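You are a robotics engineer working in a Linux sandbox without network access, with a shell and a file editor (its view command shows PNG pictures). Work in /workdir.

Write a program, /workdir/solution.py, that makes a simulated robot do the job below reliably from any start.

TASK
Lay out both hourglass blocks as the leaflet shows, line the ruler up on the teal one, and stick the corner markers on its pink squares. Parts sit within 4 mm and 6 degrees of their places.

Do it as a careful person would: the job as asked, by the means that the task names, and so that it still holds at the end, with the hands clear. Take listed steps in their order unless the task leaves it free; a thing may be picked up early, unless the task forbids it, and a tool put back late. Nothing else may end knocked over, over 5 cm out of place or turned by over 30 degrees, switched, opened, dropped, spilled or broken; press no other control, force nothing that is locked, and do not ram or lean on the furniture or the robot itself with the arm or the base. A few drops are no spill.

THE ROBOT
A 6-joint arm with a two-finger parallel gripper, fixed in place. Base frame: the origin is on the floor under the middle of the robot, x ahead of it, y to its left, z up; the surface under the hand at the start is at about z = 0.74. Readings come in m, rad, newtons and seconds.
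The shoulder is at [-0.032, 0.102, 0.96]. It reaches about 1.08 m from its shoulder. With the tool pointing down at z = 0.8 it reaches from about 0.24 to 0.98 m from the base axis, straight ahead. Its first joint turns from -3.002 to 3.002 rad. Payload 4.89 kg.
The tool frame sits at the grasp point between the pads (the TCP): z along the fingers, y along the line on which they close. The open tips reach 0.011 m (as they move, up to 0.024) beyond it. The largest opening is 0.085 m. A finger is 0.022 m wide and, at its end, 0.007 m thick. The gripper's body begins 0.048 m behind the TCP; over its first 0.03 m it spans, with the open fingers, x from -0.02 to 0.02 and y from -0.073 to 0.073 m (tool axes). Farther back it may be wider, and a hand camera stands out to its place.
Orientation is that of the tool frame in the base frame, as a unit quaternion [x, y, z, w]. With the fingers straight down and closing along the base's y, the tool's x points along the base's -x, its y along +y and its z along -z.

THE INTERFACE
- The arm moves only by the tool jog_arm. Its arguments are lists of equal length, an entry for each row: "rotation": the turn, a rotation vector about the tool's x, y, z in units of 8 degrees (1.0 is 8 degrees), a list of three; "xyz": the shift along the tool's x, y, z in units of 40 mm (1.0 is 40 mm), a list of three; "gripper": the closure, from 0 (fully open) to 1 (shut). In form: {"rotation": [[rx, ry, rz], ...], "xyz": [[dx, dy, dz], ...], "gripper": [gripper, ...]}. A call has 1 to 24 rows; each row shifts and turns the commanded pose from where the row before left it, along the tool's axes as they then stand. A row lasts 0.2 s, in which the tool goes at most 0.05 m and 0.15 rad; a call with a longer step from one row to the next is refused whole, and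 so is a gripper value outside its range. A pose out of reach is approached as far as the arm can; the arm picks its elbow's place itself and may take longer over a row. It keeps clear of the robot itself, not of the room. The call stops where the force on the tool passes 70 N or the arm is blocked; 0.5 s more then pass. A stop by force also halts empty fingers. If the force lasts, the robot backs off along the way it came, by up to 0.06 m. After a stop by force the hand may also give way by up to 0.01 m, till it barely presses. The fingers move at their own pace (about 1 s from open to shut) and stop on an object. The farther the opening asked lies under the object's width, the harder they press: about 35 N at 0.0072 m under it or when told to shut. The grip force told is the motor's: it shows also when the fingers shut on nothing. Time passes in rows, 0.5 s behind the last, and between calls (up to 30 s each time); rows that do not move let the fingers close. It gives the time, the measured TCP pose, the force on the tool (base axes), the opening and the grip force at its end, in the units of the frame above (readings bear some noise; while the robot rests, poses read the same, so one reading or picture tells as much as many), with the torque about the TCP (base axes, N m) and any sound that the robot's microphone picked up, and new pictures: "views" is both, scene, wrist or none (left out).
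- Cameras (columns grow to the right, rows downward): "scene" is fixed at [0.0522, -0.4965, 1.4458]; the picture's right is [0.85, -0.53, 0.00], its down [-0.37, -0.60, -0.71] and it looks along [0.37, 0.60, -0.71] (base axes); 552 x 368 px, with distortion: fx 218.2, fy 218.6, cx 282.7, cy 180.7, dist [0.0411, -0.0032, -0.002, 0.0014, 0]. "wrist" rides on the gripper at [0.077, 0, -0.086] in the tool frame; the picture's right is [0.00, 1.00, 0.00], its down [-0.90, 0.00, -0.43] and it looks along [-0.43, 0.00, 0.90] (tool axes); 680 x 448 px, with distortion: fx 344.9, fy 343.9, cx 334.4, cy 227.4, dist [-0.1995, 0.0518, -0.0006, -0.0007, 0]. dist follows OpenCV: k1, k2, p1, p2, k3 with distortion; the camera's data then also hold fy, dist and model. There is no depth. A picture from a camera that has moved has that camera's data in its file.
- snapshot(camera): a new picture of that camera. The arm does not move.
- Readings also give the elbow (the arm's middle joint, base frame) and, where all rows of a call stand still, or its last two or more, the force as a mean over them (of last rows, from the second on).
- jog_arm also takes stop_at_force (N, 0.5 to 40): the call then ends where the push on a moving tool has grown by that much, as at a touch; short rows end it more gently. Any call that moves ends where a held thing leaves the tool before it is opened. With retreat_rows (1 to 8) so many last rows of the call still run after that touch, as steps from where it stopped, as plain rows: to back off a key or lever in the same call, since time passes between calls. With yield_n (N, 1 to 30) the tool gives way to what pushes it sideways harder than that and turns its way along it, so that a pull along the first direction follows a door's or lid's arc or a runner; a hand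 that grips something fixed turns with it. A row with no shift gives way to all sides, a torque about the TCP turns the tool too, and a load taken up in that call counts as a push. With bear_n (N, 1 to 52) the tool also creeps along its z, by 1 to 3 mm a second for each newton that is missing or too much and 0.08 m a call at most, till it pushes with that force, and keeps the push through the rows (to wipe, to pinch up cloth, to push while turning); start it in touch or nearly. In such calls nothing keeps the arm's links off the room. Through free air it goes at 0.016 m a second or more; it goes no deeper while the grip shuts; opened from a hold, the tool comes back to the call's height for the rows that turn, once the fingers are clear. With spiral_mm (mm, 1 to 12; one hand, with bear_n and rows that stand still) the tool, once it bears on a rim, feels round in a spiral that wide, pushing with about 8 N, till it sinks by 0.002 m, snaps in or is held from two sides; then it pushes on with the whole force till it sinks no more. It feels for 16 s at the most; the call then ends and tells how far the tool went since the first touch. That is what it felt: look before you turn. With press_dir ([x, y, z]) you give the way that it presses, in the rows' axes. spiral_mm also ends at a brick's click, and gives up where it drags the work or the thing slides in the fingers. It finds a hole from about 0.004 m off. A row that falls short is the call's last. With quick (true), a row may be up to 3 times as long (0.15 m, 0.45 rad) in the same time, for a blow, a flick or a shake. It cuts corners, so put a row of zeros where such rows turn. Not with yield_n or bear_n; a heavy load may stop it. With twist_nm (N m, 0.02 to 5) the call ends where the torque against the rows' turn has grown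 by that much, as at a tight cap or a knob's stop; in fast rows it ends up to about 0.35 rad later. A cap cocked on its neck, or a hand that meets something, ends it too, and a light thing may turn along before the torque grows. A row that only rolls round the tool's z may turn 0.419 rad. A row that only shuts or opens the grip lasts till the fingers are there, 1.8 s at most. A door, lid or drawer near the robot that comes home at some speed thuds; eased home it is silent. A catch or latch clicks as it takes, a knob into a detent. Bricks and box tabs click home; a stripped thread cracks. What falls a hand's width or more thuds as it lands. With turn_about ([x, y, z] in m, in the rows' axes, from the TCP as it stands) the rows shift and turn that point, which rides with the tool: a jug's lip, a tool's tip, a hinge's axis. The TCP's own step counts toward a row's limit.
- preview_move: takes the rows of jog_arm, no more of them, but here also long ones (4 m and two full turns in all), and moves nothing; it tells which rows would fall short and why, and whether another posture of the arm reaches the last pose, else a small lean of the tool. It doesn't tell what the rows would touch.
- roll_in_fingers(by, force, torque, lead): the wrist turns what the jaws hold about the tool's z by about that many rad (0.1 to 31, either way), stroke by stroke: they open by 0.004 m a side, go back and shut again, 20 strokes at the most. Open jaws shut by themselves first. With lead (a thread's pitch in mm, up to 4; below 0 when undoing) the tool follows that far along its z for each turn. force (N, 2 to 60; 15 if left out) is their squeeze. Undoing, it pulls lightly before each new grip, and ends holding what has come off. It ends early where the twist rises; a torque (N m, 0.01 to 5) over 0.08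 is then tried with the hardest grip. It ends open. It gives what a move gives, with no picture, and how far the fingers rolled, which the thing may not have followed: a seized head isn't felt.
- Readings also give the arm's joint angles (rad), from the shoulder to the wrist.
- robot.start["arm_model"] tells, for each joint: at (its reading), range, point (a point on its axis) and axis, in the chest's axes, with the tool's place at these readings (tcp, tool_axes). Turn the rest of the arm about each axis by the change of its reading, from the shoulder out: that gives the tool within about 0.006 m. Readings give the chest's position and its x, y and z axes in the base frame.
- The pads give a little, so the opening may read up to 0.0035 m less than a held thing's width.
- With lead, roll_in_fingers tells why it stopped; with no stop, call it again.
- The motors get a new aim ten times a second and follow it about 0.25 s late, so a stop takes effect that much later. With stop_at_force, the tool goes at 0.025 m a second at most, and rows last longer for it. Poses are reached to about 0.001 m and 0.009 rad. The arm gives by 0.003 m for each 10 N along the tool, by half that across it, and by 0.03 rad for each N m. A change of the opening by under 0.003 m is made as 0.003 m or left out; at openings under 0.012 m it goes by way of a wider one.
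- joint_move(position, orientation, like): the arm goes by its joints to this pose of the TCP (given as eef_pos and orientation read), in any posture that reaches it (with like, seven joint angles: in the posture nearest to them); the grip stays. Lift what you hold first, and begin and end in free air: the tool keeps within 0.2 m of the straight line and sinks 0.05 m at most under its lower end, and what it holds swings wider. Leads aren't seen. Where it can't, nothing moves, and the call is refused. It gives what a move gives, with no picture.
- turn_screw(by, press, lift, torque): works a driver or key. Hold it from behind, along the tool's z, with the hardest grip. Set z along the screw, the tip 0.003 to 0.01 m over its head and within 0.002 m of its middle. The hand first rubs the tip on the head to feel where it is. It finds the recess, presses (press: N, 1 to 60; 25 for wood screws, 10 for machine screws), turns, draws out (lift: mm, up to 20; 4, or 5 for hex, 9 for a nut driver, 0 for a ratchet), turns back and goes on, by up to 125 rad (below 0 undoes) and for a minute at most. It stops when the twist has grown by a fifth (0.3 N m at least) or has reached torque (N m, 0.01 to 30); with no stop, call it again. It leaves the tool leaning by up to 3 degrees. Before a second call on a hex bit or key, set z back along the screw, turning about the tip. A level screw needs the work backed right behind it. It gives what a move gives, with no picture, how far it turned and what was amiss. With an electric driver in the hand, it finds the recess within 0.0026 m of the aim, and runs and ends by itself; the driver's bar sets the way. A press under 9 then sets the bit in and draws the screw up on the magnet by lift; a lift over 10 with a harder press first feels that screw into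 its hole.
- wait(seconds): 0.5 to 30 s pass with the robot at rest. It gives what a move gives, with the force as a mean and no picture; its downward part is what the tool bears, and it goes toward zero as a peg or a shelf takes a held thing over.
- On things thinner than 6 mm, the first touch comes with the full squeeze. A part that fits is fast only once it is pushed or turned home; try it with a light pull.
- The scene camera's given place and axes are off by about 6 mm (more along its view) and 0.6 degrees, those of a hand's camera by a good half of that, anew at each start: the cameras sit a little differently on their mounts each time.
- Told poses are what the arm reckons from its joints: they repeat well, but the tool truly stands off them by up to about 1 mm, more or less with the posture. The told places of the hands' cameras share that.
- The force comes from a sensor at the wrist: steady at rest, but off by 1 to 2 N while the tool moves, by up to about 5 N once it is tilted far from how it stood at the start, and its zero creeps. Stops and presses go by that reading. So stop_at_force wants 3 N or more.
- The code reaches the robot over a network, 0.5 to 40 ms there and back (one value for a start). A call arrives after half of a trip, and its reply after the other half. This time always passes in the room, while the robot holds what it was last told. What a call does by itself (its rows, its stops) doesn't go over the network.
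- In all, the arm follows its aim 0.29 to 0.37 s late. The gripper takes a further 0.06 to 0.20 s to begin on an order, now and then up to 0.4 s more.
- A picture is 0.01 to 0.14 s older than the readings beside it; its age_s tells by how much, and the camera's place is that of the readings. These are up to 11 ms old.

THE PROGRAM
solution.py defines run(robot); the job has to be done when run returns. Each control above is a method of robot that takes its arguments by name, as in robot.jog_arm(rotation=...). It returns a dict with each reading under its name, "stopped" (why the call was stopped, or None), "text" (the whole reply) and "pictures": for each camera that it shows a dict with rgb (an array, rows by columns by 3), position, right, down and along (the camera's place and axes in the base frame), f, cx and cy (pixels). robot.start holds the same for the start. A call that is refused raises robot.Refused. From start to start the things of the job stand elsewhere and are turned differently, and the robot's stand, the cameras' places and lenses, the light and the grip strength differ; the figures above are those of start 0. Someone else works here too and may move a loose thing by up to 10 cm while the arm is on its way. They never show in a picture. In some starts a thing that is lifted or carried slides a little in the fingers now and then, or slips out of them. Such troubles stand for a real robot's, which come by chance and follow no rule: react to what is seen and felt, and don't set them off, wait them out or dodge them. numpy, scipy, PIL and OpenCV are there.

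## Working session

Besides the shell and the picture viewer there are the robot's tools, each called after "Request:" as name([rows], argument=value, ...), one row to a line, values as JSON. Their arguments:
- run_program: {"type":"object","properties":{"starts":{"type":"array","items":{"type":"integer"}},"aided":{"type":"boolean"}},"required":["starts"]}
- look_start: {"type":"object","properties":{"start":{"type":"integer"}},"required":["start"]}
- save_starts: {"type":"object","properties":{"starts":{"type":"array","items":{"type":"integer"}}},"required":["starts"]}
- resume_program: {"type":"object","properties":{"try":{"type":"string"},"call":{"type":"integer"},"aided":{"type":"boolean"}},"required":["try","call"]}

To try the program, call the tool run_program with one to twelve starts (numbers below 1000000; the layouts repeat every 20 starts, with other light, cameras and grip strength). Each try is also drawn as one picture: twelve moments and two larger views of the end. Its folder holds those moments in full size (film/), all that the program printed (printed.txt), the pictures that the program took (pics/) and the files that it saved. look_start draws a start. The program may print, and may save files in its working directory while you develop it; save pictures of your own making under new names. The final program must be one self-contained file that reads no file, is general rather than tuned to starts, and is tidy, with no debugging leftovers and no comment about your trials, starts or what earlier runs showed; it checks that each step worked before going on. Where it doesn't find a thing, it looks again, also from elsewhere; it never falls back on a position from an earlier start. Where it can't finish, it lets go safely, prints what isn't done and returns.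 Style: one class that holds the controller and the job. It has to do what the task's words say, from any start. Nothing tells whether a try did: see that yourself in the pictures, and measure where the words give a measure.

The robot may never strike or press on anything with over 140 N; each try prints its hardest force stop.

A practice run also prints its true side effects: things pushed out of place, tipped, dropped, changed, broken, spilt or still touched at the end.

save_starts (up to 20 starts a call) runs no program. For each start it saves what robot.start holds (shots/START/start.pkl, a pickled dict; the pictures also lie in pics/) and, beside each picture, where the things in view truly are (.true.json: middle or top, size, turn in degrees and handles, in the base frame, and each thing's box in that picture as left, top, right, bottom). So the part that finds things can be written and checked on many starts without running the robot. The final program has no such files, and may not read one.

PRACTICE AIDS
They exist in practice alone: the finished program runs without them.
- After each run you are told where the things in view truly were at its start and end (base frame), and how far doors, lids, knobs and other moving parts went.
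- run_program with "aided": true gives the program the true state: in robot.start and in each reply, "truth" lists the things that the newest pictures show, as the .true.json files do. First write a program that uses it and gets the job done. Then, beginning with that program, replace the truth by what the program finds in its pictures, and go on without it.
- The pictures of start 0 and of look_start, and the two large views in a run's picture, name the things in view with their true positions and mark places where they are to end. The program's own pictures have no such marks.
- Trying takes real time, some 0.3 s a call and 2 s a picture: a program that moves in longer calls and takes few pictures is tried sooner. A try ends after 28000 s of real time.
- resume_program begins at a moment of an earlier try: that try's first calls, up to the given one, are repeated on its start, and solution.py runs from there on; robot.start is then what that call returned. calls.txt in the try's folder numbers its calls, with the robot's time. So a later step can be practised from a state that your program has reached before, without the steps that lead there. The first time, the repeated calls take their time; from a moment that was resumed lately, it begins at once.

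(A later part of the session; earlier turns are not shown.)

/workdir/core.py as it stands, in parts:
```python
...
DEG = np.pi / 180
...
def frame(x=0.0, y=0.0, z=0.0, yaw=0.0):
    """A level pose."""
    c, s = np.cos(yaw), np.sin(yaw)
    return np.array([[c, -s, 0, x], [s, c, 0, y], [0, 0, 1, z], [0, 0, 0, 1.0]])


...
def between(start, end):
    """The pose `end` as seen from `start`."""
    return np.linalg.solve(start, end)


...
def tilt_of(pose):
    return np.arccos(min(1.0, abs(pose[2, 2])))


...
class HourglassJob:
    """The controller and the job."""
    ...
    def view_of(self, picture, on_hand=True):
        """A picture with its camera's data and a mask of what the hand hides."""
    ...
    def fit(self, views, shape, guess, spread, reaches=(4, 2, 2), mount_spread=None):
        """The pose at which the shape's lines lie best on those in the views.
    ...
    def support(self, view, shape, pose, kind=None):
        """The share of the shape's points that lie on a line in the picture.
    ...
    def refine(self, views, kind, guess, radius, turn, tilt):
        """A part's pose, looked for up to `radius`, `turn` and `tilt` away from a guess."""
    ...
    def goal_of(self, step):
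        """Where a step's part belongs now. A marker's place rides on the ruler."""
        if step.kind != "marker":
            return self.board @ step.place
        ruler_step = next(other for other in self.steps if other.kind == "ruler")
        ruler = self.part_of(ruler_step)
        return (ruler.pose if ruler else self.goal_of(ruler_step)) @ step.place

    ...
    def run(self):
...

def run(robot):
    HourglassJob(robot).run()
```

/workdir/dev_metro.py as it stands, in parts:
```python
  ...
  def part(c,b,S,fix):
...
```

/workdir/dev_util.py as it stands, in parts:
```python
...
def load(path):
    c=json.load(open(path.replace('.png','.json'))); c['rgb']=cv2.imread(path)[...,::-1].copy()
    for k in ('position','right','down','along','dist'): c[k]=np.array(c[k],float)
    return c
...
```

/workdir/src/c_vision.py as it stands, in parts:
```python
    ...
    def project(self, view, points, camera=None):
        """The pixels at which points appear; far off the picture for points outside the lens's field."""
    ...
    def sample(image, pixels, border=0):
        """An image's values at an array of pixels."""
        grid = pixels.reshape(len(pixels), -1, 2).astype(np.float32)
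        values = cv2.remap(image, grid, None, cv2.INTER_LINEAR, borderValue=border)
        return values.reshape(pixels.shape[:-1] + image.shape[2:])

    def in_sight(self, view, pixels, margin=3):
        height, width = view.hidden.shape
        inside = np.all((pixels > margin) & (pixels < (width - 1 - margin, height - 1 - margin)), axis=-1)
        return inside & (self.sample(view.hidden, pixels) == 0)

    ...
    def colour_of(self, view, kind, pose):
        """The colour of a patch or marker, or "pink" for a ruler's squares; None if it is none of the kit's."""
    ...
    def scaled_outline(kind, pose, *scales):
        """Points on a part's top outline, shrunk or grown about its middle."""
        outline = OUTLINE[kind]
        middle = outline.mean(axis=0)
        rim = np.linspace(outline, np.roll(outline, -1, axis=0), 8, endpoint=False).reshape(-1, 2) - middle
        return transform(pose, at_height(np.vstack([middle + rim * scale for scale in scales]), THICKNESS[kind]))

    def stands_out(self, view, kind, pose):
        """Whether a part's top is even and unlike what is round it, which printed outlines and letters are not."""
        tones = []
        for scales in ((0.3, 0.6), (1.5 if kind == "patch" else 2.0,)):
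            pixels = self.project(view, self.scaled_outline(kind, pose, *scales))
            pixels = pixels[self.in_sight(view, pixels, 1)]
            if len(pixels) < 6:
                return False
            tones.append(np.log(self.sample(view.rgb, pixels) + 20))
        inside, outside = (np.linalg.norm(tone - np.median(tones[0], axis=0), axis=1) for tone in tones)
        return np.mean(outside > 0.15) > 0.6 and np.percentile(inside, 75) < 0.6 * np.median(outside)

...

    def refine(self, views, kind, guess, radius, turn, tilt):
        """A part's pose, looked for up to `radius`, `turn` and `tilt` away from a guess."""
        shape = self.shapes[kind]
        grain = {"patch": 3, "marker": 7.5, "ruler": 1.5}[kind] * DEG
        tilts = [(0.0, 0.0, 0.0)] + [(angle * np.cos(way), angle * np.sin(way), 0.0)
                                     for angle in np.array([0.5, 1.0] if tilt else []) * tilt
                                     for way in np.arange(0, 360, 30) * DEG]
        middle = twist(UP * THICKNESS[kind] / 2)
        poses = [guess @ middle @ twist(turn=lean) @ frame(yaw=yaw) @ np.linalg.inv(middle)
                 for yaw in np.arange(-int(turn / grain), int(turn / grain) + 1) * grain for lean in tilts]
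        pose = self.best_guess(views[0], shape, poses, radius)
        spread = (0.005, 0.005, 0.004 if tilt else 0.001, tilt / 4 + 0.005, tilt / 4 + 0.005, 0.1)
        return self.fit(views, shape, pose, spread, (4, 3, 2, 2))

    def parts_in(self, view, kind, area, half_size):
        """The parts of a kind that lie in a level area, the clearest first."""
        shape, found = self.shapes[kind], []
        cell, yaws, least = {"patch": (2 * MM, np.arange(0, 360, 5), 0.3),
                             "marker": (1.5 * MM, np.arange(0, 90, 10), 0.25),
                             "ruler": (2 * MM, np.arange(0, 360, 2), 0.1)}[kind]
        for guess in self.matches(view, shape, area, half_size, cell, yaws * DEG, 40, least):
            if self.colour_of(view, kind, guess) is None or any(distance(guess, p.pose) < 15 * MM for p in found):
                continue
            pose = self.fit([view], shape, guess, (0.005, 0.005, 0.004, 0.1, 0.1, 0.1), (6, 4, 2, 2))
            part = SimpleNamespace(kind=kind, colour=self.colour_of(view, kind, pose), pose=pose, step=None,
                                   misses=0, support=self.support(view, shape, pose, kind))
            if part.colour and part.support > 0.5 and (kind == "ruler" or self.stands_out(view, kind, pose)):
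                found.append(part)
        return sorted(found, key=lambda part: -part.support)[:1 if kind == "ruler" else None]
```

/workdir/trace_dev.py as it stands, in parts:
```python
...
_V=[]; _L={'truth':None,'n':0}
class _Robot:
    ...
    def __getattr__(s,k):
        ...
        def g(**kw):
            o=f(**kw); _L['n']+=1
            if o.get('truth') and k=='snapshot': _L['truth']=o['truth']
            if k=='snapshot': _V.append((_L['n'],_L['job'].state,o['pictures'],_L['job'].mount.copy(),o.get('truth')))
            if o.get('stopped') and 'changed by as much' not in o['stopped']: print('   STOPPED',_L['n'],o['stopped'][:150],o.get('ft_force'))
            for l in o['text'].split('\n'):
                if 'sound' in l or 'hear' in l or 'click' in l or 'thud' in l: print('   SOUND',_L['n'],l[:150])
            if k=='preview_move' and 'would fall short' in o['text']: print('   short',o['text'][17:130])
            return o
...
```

```bash
cd /workdir; cat t_detect.py; cat dev_util.py; cat build.py; nproc
```

```text
import sys,time,pickle,glob
from core import *
np.set_printoptions(suppress=True,precision=1,linewidth=170)
BS=(0.01,0.01,0.01,0.002,0.002,0.05)
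def truth_of(P):
    T={}
    for r,s in P:
        for t in s['truth']: T[(t['name'],tuple(t['centre']))]=t
    return list(T.values())
for s in map(int,sys.argv[1:]):
    st,P=pickle.load(open(glob.glob(f'runs/0*_start{s}/pics.pkl')[0],'rb'))
    J=HourglassJob(SimpleNamespace(start=st)); V=[]
    G=J.board_guesses()
    for r,p in P: J.state=r; V.append(J.view_of(p['pictures']['wrist']))
    T=truth_of(P); b=[t for t in T if 'layout' in t['name']][0]; B=frame(*b['centre'][:2],0.76,b['yaw']*DEG)
    B1=J.fit(V[1:3]+V[4:],J.shapes['board'],B,BS,(10,6,4,2,2),(0.004,)*3+(0.01,)*3)
    hits={i:[] for i in range(len(T))}; t0=time.time()
    for v,du in zip(V[:4],(0.33,0.11,-0.11,-0.35)):
        for kind in ('patch','marker','ruler'):
            for p in J.parts_in(v,kind,B1@frame(du,-0.06,-0.012),(0.25,0.2)):
                col,pose,sup=p.colour,p.pose,p.support
                c=transform(pose,[0,0,THICKNESS[kind]/2]); 
                ds=[np.linalg.norm(c[:2]-t['centre'][:2]) if kind in t['name'] and (col in t['name'] or kind=='ruler') else 9 for t in T]; i=int(np.argmin(ds))
                if ds[i]<0.012: hits[i].append((ds[i]*1000,abs(wrap(yaw_of(pose)/DEG-T[i]['yaw'],90 if kind=='marker' else 360)),sup))
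                else: print('   FALSE',kind,col,between(B1,pose)[:3,3]*1000,'%.2f'%sup,du)
    H=np.array([h for i in hits for h in hits[i]]); print(s,'n',len(H),'max err',H[:,:2].max(0),'min sup %.2f'%H[:,2].min(),'missed',[(T[i]['name'][:12],T[i]['tilt'],(transform(np.linalg.inv(B1),T[i]['centre'])[:2]*1000).round().tolist()) for i in hits if not hits[i] and any(k in T[i]['name'] for k in THICKNESS)])
for s in range(20):
    st=pickle.load(open(f'shots/{s}/start.pkl','rb')); b=json.load(open(f'shots/{s}/pics/000_scene.true.json'))['things'][0] if (json:=__import__('json')) else 0
    B=frame(*b['centre'][:2],0.76,b['yaw']*DEG); J=HourglassJob(SimpleNamespace(start=st))
    print(s,[(round(distance(B,g)*1000),round(yaw_of(between(B,g))/DEG)) for g in J.board_guesses()],end='; ')
import numpy as np, cv2, json
def load(path):
    c=json.load(open(path.replace('.png','.json'))); c['rgb']=cv2.imread(path)[...,::-1].copy()
    for k in ('position','right','down','along','dist'): c[k]=np.array(c[k],float)
    return c
def project(c,P):
    d=P-c['position']; X=d@c['right'];Y=d@c['down'];Z=d@c['along']
    x=X/Z;y=Y/Z;r2=x*x+y*y;k1,k2,p1,p2,k3=c['dist']
    s=1+k1*r2+k2*r2*r2+k3*r2**3
    return np.stack([c['f']*(x*s+2*p1*x*y+p2*(r2+2*x*x))+c['cx'],c['fy']*(y*s+p1*(r2+2*y*y)+2*p2*x*y)+c['cy']],-1)
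def ortho(c,centre,yaw,w,h,res,z):
    u=np.array([np.cos(yaw),np.sin(yaw),0]);v=np.array([-u[1],u[0],0])
    a=(np.arange(int(w/res))-int(w/res)/2)*res; b=-(np.arange(int(h/res))-int(h/res)/2)*res
    A,B=np.meshgrid(a,b)
    P=np.array([centre[0],centre[1],z])+A[...,None]*u+B[...,None]*v
    m=project(c,P).astype(np.float32)
    return cv2.remap(c['rgb'],m[...,0],m[...,1],cv2.INTER_CUBIC)
import glob,sys
text=''.join(open(f).read() for f in sorted(glob.glob('src/*.py')))
open('core.py','w').write(text)
for extra in sys.argv[1:]: text+='\n\n'+open(extra).read()
open('solution.py','w').write(text)
2
```

View /workdir/start0/pics/000_scene.png

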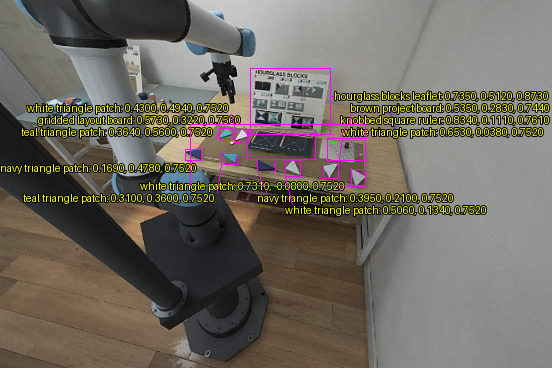

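Request:
run_program(starts=[0], aided=true)

```text
start 0: the program ran to its end; ended at 254 s after 193 calls; force stops 0; side effects: none; picture: runs/007_start0/film.png
truly, at the start (base frame, m): gridded layout board middle [0.573, 0.322, 0.756], turned -45.0 degrees; white triangle patch middle [0.43, 0.494, 0.752], turned 45.0 degrees; navy triangle patch middle [0.169, 0.478, 0.752], turned 117.0 degrees; white triangle patch middle [0.731, -0.08, 0.752], turned 57.0 degrees; navy triangle patch middle [0.395, 0.21, 0.752], turned -69.0 degrees; teal triangle patch middle [0.364, 0.56, 0.752], turned 45.0 degrees; white triangle patch middle [0.653, 0.038, 0.752], turned -152.0 degrees; teal triangle patch middle [0.31, 0.36, 0.752], turned 104.0 degrees; white triangle patch middle [0.506, 0.134, 0.752], turned -108.0 degrees; knobbed square ruler middle [0.834, 0.111, 0.761], turned 76.0 degrees; white corner marker middle [0.35, 0.462, 0.752], turned 117.0 degrees; white corner marker middle [0.377, 0.658, 0.752], turned -144.0 degrees; white corner marker middle [0.28, 0.632, 0.749], turned -45.0 degrees; brown project board middle [0.535, 0.283, 0.744], turned -45.0 degrees; hourglass blocks leaflet middle [0.735, 0.512, 0.873], turned -45.0 degrees
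truly, at the end (base frame, m): gridded layout board middle [0.573, 0.322, 0.756], turned -45.0 degrees; white triangle patch middle [0.537, 0.418, 0.764], turned -45.0 degrees; navy triangle patch middle [0.538, 0.375, 0.764], turned -135.0 degrees; white triangle patch middle [0.731, -0.08, 0.752], turned 57.0 degrees; navy triangle patch middle [0.496, 0.418, 0.764], turned 45.0 degrees; teal triangle patch middle [0.364, 0.56, 0.752], turned 45.0 degrees; white triangle patch middle [0.653, 0.038, 0.752], turned -152.0 degrees; teal triangle patch middle [0.31, 0.36, 0.752], turned 104.0 degrees; white triangle patch middle [0.506, 0.134, 0.752], turned -108.0 degrees; knobbed square ruler middle [0.834, 0.111, 0.761], turned 76.0 degrees; white corner marker middle [0.35, 0.462, 0.752], turned 117.0 degrees; white corner marker middle [0.377, 0.658, 0.752], turned -144.0 degrees; white corner marker middle [0.28, 0.632, 0.749], turned -45.0 degrees; brown project board middle [0.535, 0.283, 0.744], turned -45.0 degrees; hourglass blocks leaflet middle [0.735, 0.512, 0.873], turned -45.0 degrees
0
 100 #75 put_down dz 0.2
 104 #78 inspect 0:-0.3,-0.7,-0.2 1:19.1,-12.6,-0.2 B(573.4 321.8 759.8 y-45.2 t0.0)
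 114 #83 slide [-4.5 22.4]
 116 #86 inspect 0:-0.1,0.1,-0.1 1:-0.8,-0.0,-0.3 B(573.3 321.8 759.8 y-45.2 t0.0)
 118 #89 sight navy patch (168.7 477.5 748.8 y117.5 t8.0)
 133 #99 pick True (169.1 477.8 747.8 y117.3 t0.0) w 55.2 in hand (-0.3 -0.4 -22.0 y-179.8 t0.5)
 138 #101 see_held True (0.0 -0.4 -22.3 y179.8 t0.6) sup 0.97
 147 #108 put_down dz -0.1
 148 #111 inspect 0:0.0,0.1,0.0 1:-0.7,-0.0,-0.3 2:13.9,-12.5,0.2 B(573.2 321.7 759.8 y-45.2 t0.0)
 157 #115 slide [-0.9 18.7]
 159 #118 inspect 0:0.1,0.1,-0.1 1:-0.6,-0.1,-0.3 2:-0.8,0.4,0.3 B(573.5 321.8 759.8 y-45.2 t0.0)
 167 #123 slide [ 0.3 -0.8]
 169 #126 inspect 0:0.1,0.1,-0.1 1:-0.6,-0.1,-0.3 2:-0.6,0.1,0.2 B(573.5 321.9 759.8 y-45.2 t0.0)
 175 #129 slide [ 0.3 -0.5]
 177 #132 inspect 0:0.0,0.1,-0.1 1:-0.7,-0.1,-0.2 2:-0.6,0.2,0.2 B(573.2 321.9 759.8 y-45.2 t0.0)
 182 #135 slide [ 0.3 -0.6]
 184 #138 inspect 0:0.1,0.1,-0.1 1:-0.5,-0.1,-0.2 2:-0.6,0.2,0.2 B(573.5 321.9 759.8 y-45.2 t0.0)
 190 #141 slide [ 0.3 -0.5]
 192 #144 inspect 0:0.1,0.1,-0.1 1:-0.6,-0.1,-0.3 2:-0.6,0.1,0.2 B(573.4 321.8 759.8 y-45.2 t0.0)
 197 #147 slide [ 0.3 -0.5]
 199 #150 inspect 0:-0.0,0.1,-0.0 1:-0.6,-0.0,-0.3 2:-0.6,0.1,0.2 B(573.6 322.0 759.8 y-45.2 t0.0)
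 205 #153 slide [ 0.4 -0.5]
 207 #156 inspect 0:0.1,0.1,-0.1 1:-0.6,-0.1,-0.3 2:-0.6,0.2,0.2 B(573.5 322.0 759.8 y-45.2 t0.0)
 212 #159 slide [ 0.3 -0.5]
 214 #162 inspect 0:0.1,0.1,-0.1 1:-0.6,-0.1,-0.3 2:-0.6,0.1,0.2 B(573.4 321.9 759.8 y-45.2 t0.0)
 220 #165 slide [ 0.3 -0.5]
 222 #168 inspect 0:0.2,0.1,-0.1 1:-0.5,-0.2,-0.3 2:-0.6,0.1,0.2 B(573.5 321.9 759.8 y-45.2 t0.0)
 227 #171 slide [ 0.3 -0.5]
 229 #174 inspect 0:-0.1,-0.0,-0.1 1:-0.7,-0.0,-0.3 2:-0.6,0.2,0.2 B(573.5 322.0 759.8 y-45.2 t0.0)
 235 #177 slide [ 0.3 -0.6]
 237 #180 inspect 0:-0.1,0.1,-0.0 1:-0.7,-0.1,-0.3 2:-0.7,0.1,0.2 B(573.5 322.1 759.8 y-45.2 t0.0)
 242 #183 slide [ 0.4 -0.6]
 244 #186 inspect 0:0.0,0.2,-0.1 1:-0.7,-0.0,-0.3 2:-0.7,0.2,0.1 B(573.3 321.8 759.8 y-45.2 t0.0)
 250 #189 slide [ 0.3 -0.6]
 252 #192 inspect 0:0.0,0.1,-0.0 1:-0.6,-0.1,-0.3 2:-0.6,0.2,0.2 B(573.3 321.8 759.8 y-45.2 t0.0)
Not done: the navy right patch of block 1, the white front patch of block 1, the white left patch of block 2, the teal back patch of block 2, the white right patch of block 2, the teal front patch of block 2, the ruler, corner marker 1, corner marker 2, corner marker 3.
cpu 12 s, pictures 36
```

```bash
cd /workdir; head -30 runs/007_start0/printed.txt; ls runs/007_start0 runs/007_start0/film; cat runs/007_start0/calls.txt | sed -n 30,60p | cut -c1-200
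```

```text
   3 #3 find_board (569.9 320.0 760.6 y-45.3 t0.0)
  20 #13 calibrate True (573.8 321.7 759.8 y-45.2 t0.0) mount [-3.4  0.7  1.9]
  33 #22 survey w-p[-222, 20] w-p[86, -181] w-p[257, -143] t-p[-213, -161] n-p[-49, -205] w-m[-257, -59] w-p[396, -171] p-r[333, 36] t-p[-317, 20] n-p[-395, -176] w-m[-378, 100] w-m[-427, 12]
  38 #25 sight navy patch (394.4 210.1 749.9 y-69.4 t3.4)
  51 #35 pick True (394.7 210.5 747.8 y-69.4 t0.0) w 55.2 in hand (-0.3 0.0 -21.9 y-0.0 t0.3)
  56 #37 see_held True (-0.1 -0.6 -21.9 y-0.4 t0.7) sup 0.93
  63 #43 put_down dz 0.0
  65 #46 inspect 0:12.3,-4.5,-0.1 B(573.5 321.6 759.8 y-45.2 t0.0)
  75 #52 slide [-5.5 12. ]
  76 #55 inspect 0:-0.4,-0.2,-0.1 B(573.2 321.7 759.8 y-45.2 t0.0)
  78 #58 sight white patch (430.0 493.6 748.9 y44.8 t0.8)
  88 #66 pick True (429.8 493.6 747.8 y44.7 t0.0) w 55.2 in hand (-0.7 -0.1 -22.3 y0.2 t0.5)
  92 #68 see_held True (-1.2 -0.2 -21.6 y0.1 t0.7) sup 1.00
 100 #75 put_down dz 0.2
 104 #78 inspect 0:-0.3,-0.7,-0.2 1:19.1,-12.6,-0.2 B(573.4 321.8 759.8 y-45.2 t0.0)
 114 #83 slide [-4.5 22.4]
 116 #86 inspect 0:-0.1,0.1,-0.1 1:-0.8,-0.0,-0.3 B(573.3 321.8 759.8 y-45.2 t0.0)
 118 #89 sight navy patch (168.7 477.5 748.8 y117.5 t8.0)
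 133 #99 pick True (169.1 477.8 747.8 y117.3 t0.0) w 55.2 in hand (-0.3 -0.4 -22.0 y-179.8 t0.5)
 138 #101 see_held True (0.0 -0.4 -22.3 y179.8 t0.6) sup 0.97
 147 #108 put_down dz -0.1
 148 #111 inspect 0:0.0,0.1,0.0 1:-0.7,-0.0,-0.3 2:13.9,-12.5,0.2 B(573.2 321.7 759.8 y-45.2 t0.0)
 157 #115 slide [-0.9 18.7]
 159 #118 inspect 0:0.1,0.1,-0.1 1:-0.6,-0.1,-0.3 2:-0.8,0.4,0.3 B(573.5 321.8 759.8 y-45.2 t0.0)
 167 #123 slide [ 0.3 -0.8]
 169 #126 inspect 0:0.1,0.1,-0.1 1:-0.6,-0.1,-0.3 2:-0.6,0.1,0.2 B(573.5 321.9 759.8 y-45.2 t0.0)
 175 #129 slide [ 0.3 -0.5]
 177 #132 inspect 0:0.0,0.1,-0.1 1:-0.7,-0.1,-0.2 2:-0.6,0.2,0.2 B(573.2 321.9 759.8 y-45.2 t0.0)
 182 #135 slide [ 0.3 -0.6]
 184 #138 inspect 0:0.1,0.1,-0.1 1:-0.5,-0.1,-0.2 2:-0.6,0.2,0.2 B(573.5 321.9 759.8 y-45.2 t0.0)
runs/007_start0:
calls.txt
film
film.png
pics
printed.txt
solution.py
views.pkl

runs/007_start0/film:
00_0s.png
01_17s.png
02_35s.png
03_56s.png
04_73s.png
05_92s.png
06_112s.png
07_131s.png
08_156s.png
09_184s.png
10_218s.png
11_254s.png
30 44.1 s jog_arm
31 45.1 s jog_arm
32 46.1 s jog_arm
33 47.7 s jog_arm
34 49.5 s jog_arm
35 51.1 s jog_arm
36 55.9 s jog_arm
37 55.9 s snapshot
38 57.1 s jog_arm
39 58.1 s jog_arm
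40 59.1 s jog_arm
41 60.7 s jog_arm
42 61.7 s jog_arm
43 63.3 s jog_arm
44 63.3 s preview_move
45 64.9 s jog_arm
46 64.9 s snapshot
47 66.8 s jog_arm
48 69.0 s jog_arm
49 71.6 s jog_arm
50 72.5 s jog_arm
51 73.5 s jog_arm
52 74.9 s jog_arm
53 75.0 s preview_move
54 76.5 s jog_arm
55 76.5 s snapshot
56 76.7 s preview_move
57 78.3 s jog_arm
58 78.3 s snapshot
59 78.7 s preview_move
60 80.3 s jog_arm
```

View /workdir/runs/007_start0/film.png

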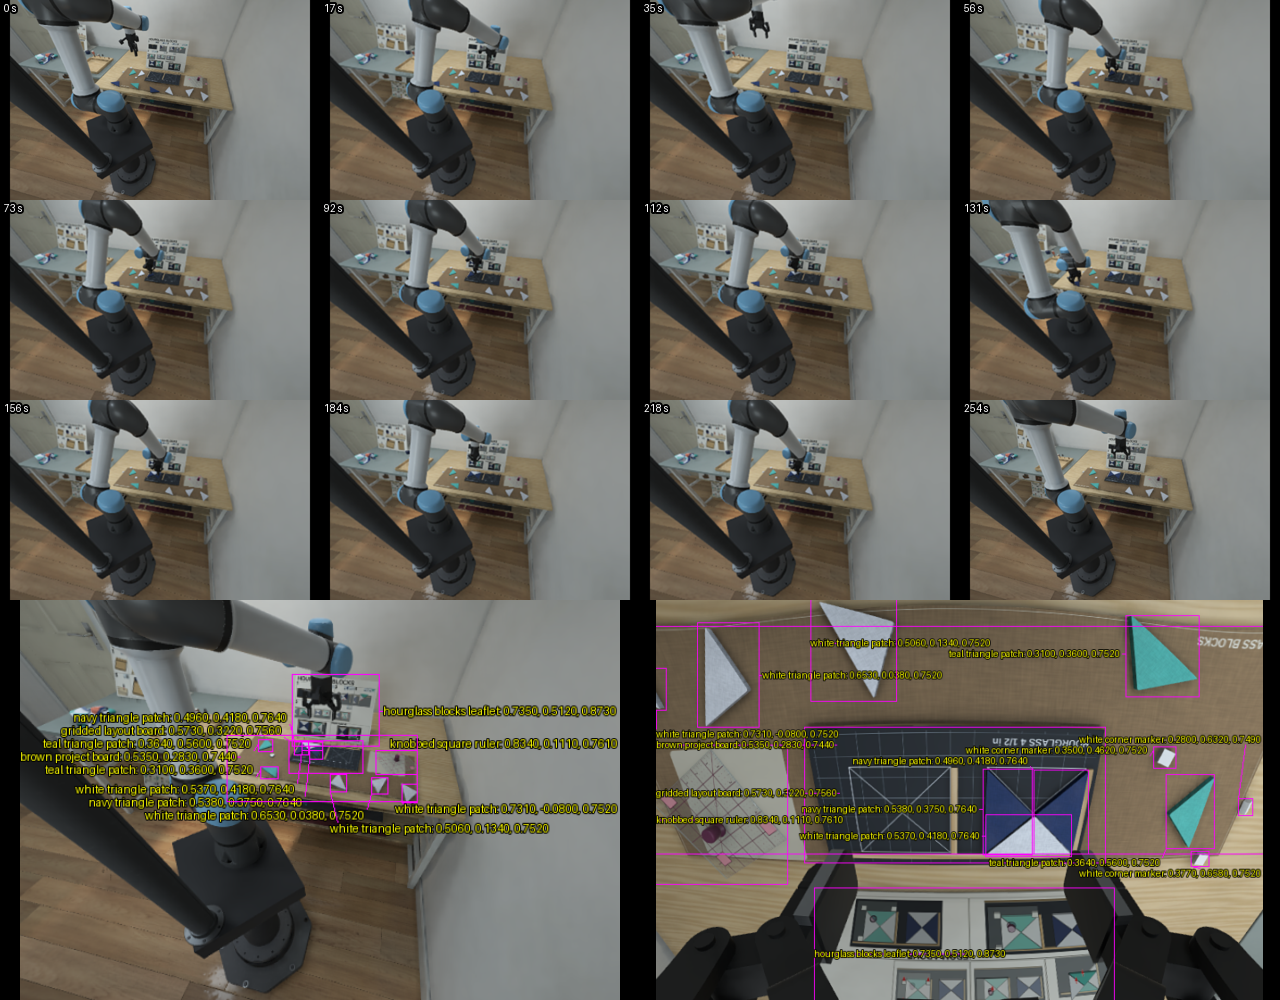

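```bash
cd /workdir; python3 - <<'E'
import re
s=open('trace_dev.py').read()
s=s.replace("""            if k=='snapshot': _V.append((_L['n'],_L['job'].state,o['pictures'],_L['job'].mount.copy(),o.get('truth')))
""","""            _V.append((k,kw,o))
""")
s=s[:s.index("def run(robot):")]+'''def run(robot):
    j=HourglassJob(_Robot(robot)); _L['job']=j; t0=_t.process_time()
    try: j.run()
    finally:
        print('cpu %.0f s, pictures %d'%(_t.process_time()-t0,sum(k=='snapshot' for k,_,_ in _V)))
        if not hasattr(robot,'replay'):
            for k,kw,o in _V:
                for p in (o.get('pictures') or {}).values(): p['rgb']=cv2.imencode('.png',p['rgb'])[1]
            _pk.dump((dict(robot.start),_V),open('log.pkl','wb'))
'''
open('trace_dev.py','w').write(s)
E
cat > replay.py <<'E'
"""replay a logged run offline: from replay import *; J=replay('runs/008_start0', upto=123)"""
import pickle,cv2,numpy as np,importlib,sys,glob,os
class End(Exception): pass
class Fake:
    replay=True
    class Refused(Exception): pass
    def __init__(s,d,upto=None):
        s.start,s.log=pickle.load(open(d+'/log.pkl','rb')); s.n=0; s.upto=upto or len(s.log)
    def __getattr__(s,k):
        def g(**kw):
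            if s.n>=s.upto: raise End()
            kk,kw0,o=s.log[s.n]; s.n+=1
            if kk!=k: print('DIVERGED at',s.n,kk,k); raise End()
            return decode(o)
        return g
def decode(o):
    o=dict(o); o['pictures']={c:dict(p,rgb=cv2.imdecode(p['rgb'],1)) for c,p in (o.get('pictures') or {}).items()}
    return o
def replay(d,upto=None,src=None,quiet=True):
    import io,contextlib
    ns={}; exec(compile(open(src or d+'/solution.py').read(),'sol','exec'),ns)
    F=Fake(d,upto)
    with contextlib.redirect_stdout(io.StringIO() if quiet else sys.stdout):
        try: ns['run'](F)
        except End: pass
    return ns['_L']['job'],F,ns
def picture(d,n):
    return decode(pickle.load(open(d+'/log.pkl','rb'))[1][n-1][2])['pictures']['wrist']
E
python3 - <<'E'
import pickle,sys
sys.path.insert(0,'/workdir')
from core import *
V=pickle.load(open('/workdir/runs/007_start0/views.pkl','rb'))
st=pickle.load(open('/workdir/shots/0/start.pkl','rb'))
J=HourglassJob(SimpleNamespace(start=st))
J.board=frame(.5734,.3218,.7598,-45.2*DEG)
for n,s,p,m,tr in V:
    if n in (111,118):
        J.state=s;J.mount=m;p['wrist']['rgb']=cv2.imdecode(p['wrist']['rgb'],1); v=J.view_of(p['wrist'])
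        cv2.imwrite('/workdir/tmp/a%d.png'%n,p['wrist']['rgb'][...,::-1])
        g=J.goal_of(J.steps[2])@frame(0,0,0)
        if n==111: g=J.board@frame(.0139,-.0125)@J.steps[2].place
        sh=J.shapes['patch']
        pose=J.fit([v],sh,g,(0.003,0.003,0,0,0,0.05)); print(n,J.support(v,sh,pose,'patch'))
        o=J.refine([v],'patch',g,.012,12*DEG,0); print(between(g,o)[:3,3]*1000,tilt_of(o)/DEG,J.support(v,sh,o,'patch'))
E
```

```text
111 0.967741935483871
[ 0.20554053  0.0535909  -0.63351321] 0.09410036243396792 0.967741935483871
118 0.967741935483871
[ 0.70038804 -1.46930842  4.19997537] 0.17229641193096915 1.0
```

View /workdir/tmp/a118.png

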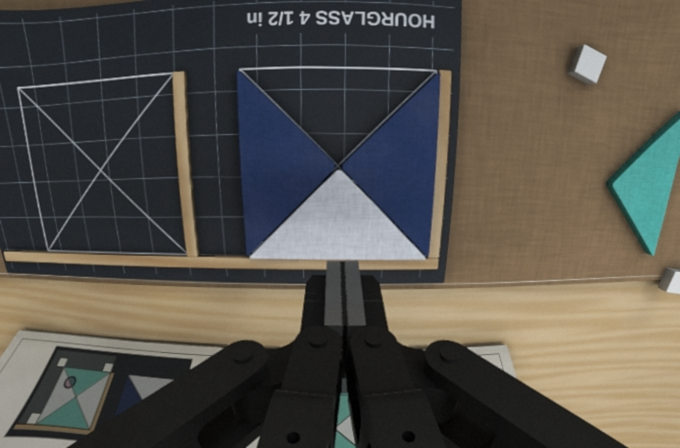

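```bash
cd /workdir; python3 - <<'E'
s=open('src/c_vision.py').read()
s=s.replace("""        spread = (0.005, 0.005, 0.004 if tilt else 0.001, tilt / 4 + 0.005, tilt / 4 + 0.005, 0.1)
""","""        spread = (0.005, 0.005, 0.004 if tilt else 0, tilt / 4, tilt / 4, 0.1)
""")
old=s[s.index("    def stands_out("):s.index("    def refine(")]
new='''    def stands_out(self, view, part, pose):
        """Whether a part's top is even and unlike what is round it, which printed outlines and letters are not."""
        tones = []
        for scales in ((0.3, 0.55, 0.75), (1.5 if part.kind == "patch" else 2.0,)):
            pixels = self.project(view, self.scaled_outline(part.kind, pose, *scales))
            pixels = pixels[self.in_sight(view, pixels, 1)]
            if len(pixels) < 6:
                return False
            tones.append(np.log(self.sample(view.rgb, pixels) + 20))
        top = np.median(tones[0], axis=0)
        inside, outside = (np.linalg.norm(tone - top, axis=1) for tone in tones)
        unlike = top[2] - tones[1][:, 2] > 0.15 if part.colour == "white" else outside > 0.15
        return np.mean(unlike) > 0.6 and np.percentile(inside, 85) < 0.5 * np.median(outside)

    def is_there(self, view, part, pose):
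        """Whether the picture shows the part at this pose."""
        return (self.support(view, self.shapes[part.kind], pose, part.kind) > 0.5
                and self.colour_of(view, part.kind, pose) == part.colour
                and (part.kind == "ruler" or self.stands_out(view, part, pose)))

'''
s=s.replace(old,new)
s=s.replace("""            if part.colour and part.support > 0.5 and (kind == "ruler" or self.stands_out(view, kind, pose)):
""","""            if part.colour and self.is_there(view, part, pose):
""")
open('src/c_vision.py','w').write(s)
E
python3 build.py trace_dev.py; time python3 t_detect.py 101 102 103 104 105 106 107 108 109 110
```

```text
   FALSE patch white [352.9  73.7 -14. ] 0.61 0.11
101 n 21 max err [4.1 6.3] min sup 0.60 missed []
   FALSE marker white [360.2  43.6 -10.7] 0.67 0.11
102 n 20 max err [2.9 0.7] min sup 0.97 missed [('white corner', 29, [-426.0, -180.0])]
103 n 20 max err [4.8 9.4] min sup 0.94 missed []
   FALSE marker white [277.   24.  -12.1] 0.80 0.33
104 n 22 max err [11.1  1.4] min sup 0.52 missed []
105 n 20 max err [2.8 0.9] min sup 0.77 missed []
106 n 20 max err [3.9 2.5] min sup 0.87 missed [('white corner', 34, [-427.0, -149.0])]
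   FALSE marker white [363.8  83.2 -11.6] 0.67 0.33
   FALSE marker white [362.1  81.  -10.5] 0.80 0.11
107 n 21 max err [3.6 4.4] min sup 0.80 missed []
   FALSE marker white [296.6  30.  -12.1] 0.60 0.33
108 n 24 max err [2.7 1.6] min sup 0.87 missed []
109 n 21 max err [3.5 0.9] min sup 0.95 missed [('white corner', 29, [-372.0, 105.0])]
110 n 20 max err [4.7 3.2] min sup 0.65 missed []
0 [(13, 0), (370, -84), (276, 3)]; 1 [(7, 1), (153, 4), (154, -80)]; 2 [(6, -1), (82, -1), (128, -1)]; 3 [(17, 0), (111, -90), (81, -3)]; 4 [(32, -3), (198, 9), (216, 6)]; 5 [(12, 0), (104, 0), (106, -90)]; 6 [(6, 0), (113, -90), (87, 0)]; 7 [(3, 0), (263, -6), (511, 0)]; 8 [(25, -1), (117, -1), (180, -4)]; 9 [(4, 0), (94, 0), (347, 90)]; 10 [(16, -3), (272, -9), (245, -3)]; 11 [(11, 2), (162, -85), (455, -4)]; 12 [(16, 0), (172, 3), (118, -84)]; 13 [(7, 1), (92, 1), (145, 1)]; 14 [(17, 0), (331, -78), (260, 6)]; 15 [(13, -1), (87, -1), (126, -91)]; 16 [(5, 0), (121, -90), (131, -99)]; 17 [(4, 0), (120, -90), (118, -99)]; 18 [(9, 0), (87, 0), (111, -90)]; 19 [(41, 0), (209, 15), (291, -75)]; 
real	1m27.295s
user	1m27.137s
sys	0m0.266s
```

Request:
run_program(starts=[0], aided=true)

```text
start 0: the program ran to its end; ended at 719 s after 531 calls; force stops 0; side effects: none; picture: runs/008_start0/film.png
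truly, at the start (base frame, m): gridded layout board middle [0.573, 0.322, 0.756], turned -45.0 degrees; white triangle patch middle [0.43, 0.494, 0.752], turned 45.0 degrees; navy triangle patch middle [0.169, 0.478, 0.752], turned 117.0 degrees; white triangle patch middle [0.731, -0.08, 0.752], turned 57.0 degrees; navy triangle patch middle [0.395, 0.21, 0.752], turned -69.0 degrees; teal triangle patch middle [0.364, 0.56, 0.752], turned 45.0 degrees; white triangle patch middle [0.653, 0.038, 0.752], turned -152.0 degrees; teal triangle patch middle [0.31, 0.36, 0.752], turned 104.0 degrees; white triangle patch middle [0.506, 0.134, 0.752], turned -108.0 degrees; knobbed square ruler middle [0.834, 0.111, 0.761], turned 76.0 degrees; white corner marker middle [0.35, 0.462, 0.752], turned 117.0 degrees; white corner marker middle [0.377, 0.658, 0.752], turned -144.0 degrees; white corner marker middle [0.28, 0.632, 0.749], turned -45.0 degrees; brown project board middle [0.535, 0.283, 0.744], turned -45.0 degrees; hourglass blocks leaflet middle [0.735, 0.512, 0.873], turned -45.0 degrees
truly, at the end (base frame, m): gridded layout board middle [0.574, 0.323, 0.756], turned -45.0 degrees; white triangle patch middle [0.537, 0.419, 0.764], turned -45.0 degrees; navy triangle patch middle [0.538, 0.377, 0.764], turned -134.0 degrees; white triangle patch middle [0.647, 0.268, 0.764], turned -135.0 degrees; navy triangle patch middle [0.496, 0.418, 0.764], turned 45.0 degrees; teal triangle patch middle [0.606, 0.267, 0.764], turned 135.0 degrees; white triangle patch middle [0.496, 0.376, 0.764], turned 135.0 degrees; teal triangle patch middle [0.647, 0.309, 0.764], turned -45.0 degrees; white triangle patch middle [0.606, 0.309, 0.764], turned 45.0 degrees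; knobbed square ruler middle [0.627, 0.261, 0.781], turned -45.0 degrees; white corner marker middle [0.715, 0.28, 0.777], turned -44.0 degrees; white corner marker middle [0.723, 0.287, 0.768], turned -45.0 degrees; white corner marker middle [0.28, 0.632, 0.749], turned -45.0 degrees; brown project board middle [0.535, 0.283, 0.744], turned -45.0 degrees; hourglass blocks leaflet middle [0.735, 0.512, 0.873], turned -45.0 degrees
dz -0.1
 522 #386 set_aside ASIDE
 525 #389 sight white marker GONE
 525 #389 pick FAILED (757.1 215.4 748.9 y44.2 t1.9) w 35.3
 527 #392 sight white marker (722.1 179.9 748.6 y44.0 t1.5)
 536 #399 pick True (722.0 179.6 748.0 y44.2 t0.0) w 18.8 in hand (0.0 -0.2 -25.9 y90.2 t0.3)
 540 #401 see_held FAILED (0.0 -0.2 -25.9 y0.2 t0.3) sup 0.00
 547 #406 put_down dz -0.2
 547 #406 set_aside ASIDE
 550 #409 sight white marker (756.6 214.8 748.7 y44.1 t1.6)
 562 #416 pick True (756.8 214.7 748.0 y43.7 t0.0) w 19.3 in hand (0.4 -0.3 -25.9 y-89.9 t0.1)
 565 #418 see_held True (-10.1 -0.4 -29.7 y-0.3 t25.3) sup 0.67
 571 #422 put_down dz -6.9
 573 #425 measure MISSING corner marker 1
 573 #425 inspect 4:-0.5,0.6,0.1 5:-0.4,-0.6,0.2 6:-0.8,-0.1,0.2 7:-0.2,0.1,0.2 8:0.6,1.0,-0.2 B(573.9 322.9 760.0 y-45.3 t0.0)
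 575 #428 sight white marker GONE
 575 #428 pick FAILED (724.6 272.2 741.6 y46.6 t12.9) w 35.3
 589 #437 survey w-m[290, 62] w-m[69, 19]
 596 #440 sight white marker (820.4 159.0 748.7 y-40.8 t0.9)
 605 #447 pick True (820.5 158.9 748.0 y-40.9 t0.0) w 18.8 in hand (-0.4 0.4 -25.9 y0.1 t0.2)
 608 #449 see_held FAILED (-0.4 0.4 -25.9 y0.1 t0.2) sup 0.00
 617 #455 put_down dz -0.0
 617 #455 set_aside ASIDE
 619 #458 sight white marker (757.4 214.1 748.7 y44.1 t1.6)
 628 #465 pick True (757.6 213.7 748.0 y44.3 t0.0) w 18.8 in hand (-0.8 0.0 -25.6 y0.2 t0.1)
 630 #467 see_held FAILED (-0.8 0.0 -25.6 y0.2 t0.1) sup 0.00
 638 #472 put_down dz -0.1
 638 #472 set_aside ASIDE
 640 #475 sight white marker (757.4 215.0 749.0 y43.9 t1.7)
 650 #482 pick True (757.5 214.8 748.0 y43.7 t0.0) w 18.8 in hand (-0.3 -0.5 -25.7 y90.1 t0.1)
 654 #484 see_held FAILED (-0.3 -0.5 -25.7 y0.1 t0.1) sup 0.00
 663 #491 put_down dz -0.1
 663 #491 set_aside ASIDE
 666 #494 sight white marker (756.9 215.7 749.1 y44.1 t2.0)
 676 #501 pick True (756.8 215.3 748.0 y44.2 t0.0) w 18.8 in hand (-0.2 -0.0 -25.5 y89.8 t0.3)
 680 #503 see_held FAILED (-0.2 -0.0 -25.5 y-0.2 t0.3) sup 0.00
 687 #508 put_down dz -0.0
 687 #508 set_aside ASIDE
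 690 #511 sight white marker (757.0 215.4 748.9 y44.1 t1.7)
 701 #518 pick True (757.2 215.3 748.0 y43.9 t0.0) w 18.8 in hand (0.4 -0.4 -26.2 y-90.2 t0.1)
 705 #520 see_held True (-9.7 0.1 -30.6 y-0.4 t25.5) sup 0.60
 715 #527 put_down dz -6.8
 717 #530 inspect 4:-0.5,0.8,0.1 5:-0.4,-0.5,0.1 6:-0.7,0.1,0.3 7:-0.1,0.2,0.2 8:0.6,0.9,-0.2 9:0.7,9.7,-4.3 B(573.5 322.8 760.0 y-45.3 t0.0)
Not done: corner marker 1, corner marker 2, corner marker 3.
cpu 38 s, pictures 99
```

```bash
cd /workdir; grep -n "" runs/008_start0/printed.txt | sed -n 22,85p | cut -c1-170; python3 - <<'E'
from replay import *
import numpy as np
d='runs/008_start0'
a=[picture(d,n)['rgb'] for n in (401,425)]
cv2.imwrite('tmp/a.png',np.vstack(a)[...,::-1])
E
```

```text
22: 142 #104 inspect 0:-0.3,-1.0,-0.1 1:-0.5,0.2,-0.4 2:14.0,-12.0,0.5 B(573.4 321.8 760.0 y-45.2 t0.0)
23: 152 #110 slide [-1.3 18.4]
24: 154 #113 inspect 0:-0.4,-1.0,-0.0 1:-0.5,0.1,-0.3 2:-0.8,0.8,0.1 B(573.3 322.1 760.0 y-45.3 t0.0)
25: 157 #116 sight white patch (652.4 38.7 750.1 y-151.8 t3.3)
26: 168 #124 pick True (652.8 38.3 748.0 y-152.2 t0.0) w 55.2 in hand (-0.6 0.3 -21.8 y180.0 t0.2)
27: 171 #126 see_held True (-1.3 -0.1 -21.0 y-179.9 t0.5) sup 1.00
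28: 180 #133 put_down dz 0.8
29: 183 #136 inspect 0:-0.4,-1.0,-0.0 1:-0.5,0.2,-0.4 2:-0.7,0.7,0.2 3:1.1,-24.4,0.1 B(573.5 321.7 760.0 y-45.2 t0.0)
30: 195 #142 slide [16.5 18. ]
31: 196 #145 inspect 0:-0.3,-1.3,0.0 1:-0.6,0.2,-0.4 2:-1.2,0.2,-0.0 3:0.1,-0.3,0.1 B(573.3 322.0 760.0 y-45.3 t0.0)
32: 199 #148 sight white patch (505.6 133.4 748.9 y-108.5 t0.7)
33: 213 #158 pick True (505.8 133.7 748.0 y-108.6 t0.0) w 55.2 in hand (-0.2 -0.3 -21.6 y-0.2 t0.4)
34: 219 #161 see_held True (-0.4 -0.3 -21.4 y-0.1 t1.0) sup 1.00
35: 226 #166 put_down dz 0.3
36: 227 #169 inspect 4:13.0,-3.7,0.1 B(573.9 322.5 760.0 y-45.3 t0.0)
37: 237 #174 slide [-6.5 11.9]
38: 239 #177 inspect 4:-0.5,0.9,0.1 B(573.8 322.6 760.0 y-45.3 t0.0)
39: 241 #180 sight teal patch (309.8 360.0 748.2 y104.3 t0.9)
40: 254 #190 pick True (310.1 360.0 748.0 y104.0 t0.0) w 55.2 in hand (0.8 0.1 -21.3 y0.0 t0.3)
41: 261 #193 see_held True (0.5 -0.3 -21.5 y0.1 t0.2) sup 1.00
42: 268 #199 put_down dz 0.2
43: 272 #202 inspect 4:-0.5,0.8,0.1 5:18.2,-12.7,-0.3 B(573.9 322.4 760.0 y-45.3 t0.0)
44: 284 #208 slide [-3.8 21.8]
45: 286 #211 inspect 4:-0.6,0.6,0.1 5:-1.3,0.1,-0.2 B(573.7 322.5 760.0 y-45.2 t0.0)
46: 289 #214 sight white patch (730.9 -79.4 749.3 y56.7 t6.1)
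47: 301 #222 pick True (731.4 -79.5 748.0 y56.6 t0.0) w 55.2 in hand (0.2 -0.2 -21.6 y-179.7 t0.1)
48: 307 #225 see_held True (0.0 -0.6 -21.5 y-179.9 t0.6) sup 1.00
49: 314 #230 put_down dz 0.3
50: 315 #233 inspect 4:-0.5,0.5,0.1 5:-1.2,0.1,-0.1 6:13.3,-11.5,0.1 B(573.8 322.6 760.0 y-45.2 t0.0)
51: 326 #239 slide [-1.2 17.5]
52: 328 #242 inspect 4:-0.6,0.5,0.1 5:-0.5,-0.6,0.0 6:-0.8,-0.4,0.2 B(574.0 322.5 760.0 y-45.2 t0.0)
53: 331 #245 sight teal patch (363.5 560.3 748.2 y45.1 t8.8)
54: 341 #254 pick True (364.0 559.6 748.0 y44.4 t0.0) w 55.2 in hand (-0.0 -0.6 -22.2 y-0.2 t0.2)
55: 345 #256 see_held True (-0.6 -0.6 -22.3 y0.1 t0.3) sup 1.00
56: 354 #263 put_down dz 0.1
57: 357 #266 inspect 4:-0.6,0.5,0.1 5:0.5,0.2,-0.3 6:-0.7,-0.4,0.2 7:-0.2,-24.5,0.2 B(574.1 322.8 760.0 y-45.2 t0.0)
58: 369 #272 slide [17.5 17.1]
59: 371 #275 inspect 4:-0.5,0.6,0.1 5:0.5,0.2,-0.3 6:-0.6,-0.0,0.1 7:0.1,0.2,0.2 B(573.7 322.8 760.0 y-45.3 t0.0)
60: 374 #278 sight pink ruler (833.8 111.4 748.6 y75.6 t0.1)
61: 379 #281 pick FAILED (833.8 111.4 748.6 y75.6 t0.1) w 38.1
62: 382 #284 sight pink ruler (834.0 111.1 748.7 y75.5 t0.1)
63: 388 #287 pick FAILED (834.0 111.1 748.7 y75.5 t0.1) w 38.1
64: 391 #290 sight pink ruler (834.1 111.0 748.5 y75.5 t0.1)
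65: 404 #298 pick True (834.0 111.0 748.0 y75.5 t0.0) w 21.6 in hand (-12.3 0.1 -36.5 y44.7 t0.5)
66: 408 #300 see_held True (-12.5 -0.2 -36.1 y44.6 t0.4) sup 0.86
67: 416 #306 put_down dz 0.4
68: 421 #309 inspect 4:-0.5,0.8,0.1 5:-0.4,-0.5,0.2 6:-0.6,0.1,0.2 7:-0.2,0.2,0.2 8:0.6,1.1,-0.2 B(573.6 322.6 760.0 y-45.3 t0.0)
69: 424 #312 sight white marker (350.0 461.6 749.4 y26.4 t0.9)
70: 433 #319 pick True (349.9 461.5 748.0 y26.3 t0.0) w 19.3 in hand (0.4 -0.1 -25.9 y-0.2 t0.4)
71: 436 #321 see_held FAILED (0.4 -0.1 -25.9 y-0.2 t0.4) sup 0.00
72: 444 #326 put_down dz 0.2
73: 444 #326 set_aside ASIDE
74: 448 #329 sight white marker (376.7 658.3 749.1 y35.8 t0.5)
75: 459 #338 pick True (376.8 658.2 748.0 y35.8 t0.0) w 19.3 in hand (-0.2 -0.4 -25.7 y0.0 t0.6)
76: 463 #340 see_held FAILED (-0.2 -0.4 -25.7 y0.0 t0.6) sup 0.00
77: 472 #346 put_down dz -0.1
78: 472 #346 set_aside ASIDE
79: 474 #349 sight white marker (757.1 215.4 748.9 y44.2 t1.9)
80: 477 #352 pick FAILED (757.1 215.4 748.9 y44.2 t1.9) w 35.3
81: 480 #355 sight white marker (721.0 180.0 748.9 y43.7 t1.9)
82: 490 #362 pick True (721.1 179.7 748.0 y43.8 t0.0) w 19.3 in hand (0.3 0.4 -26.0 y0.2 t0.2)
83: 491 #364 see_held FAILED (0.3 0.4 -26.0 y0.2 t0.2) sup 0.00
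84: 499 #369 put_down dz 0.1
85: 499 #369 set_aside ASIDETraceback (most recent call last):
  File "<stdin>", line 4, in <module>
  File "/workdir/replay.py", line 28, in picture
    return decode(pickle.load(open(d+'/log.pkl','rb'))[1][n-1][2])['pictures']['wrist']
                              ~~~~^^^^^^^^^^^^^^^^^^^
FileNotFoundError: [Errno 2] No such file or directory: 'runs/008_start0/log.pkl'
```

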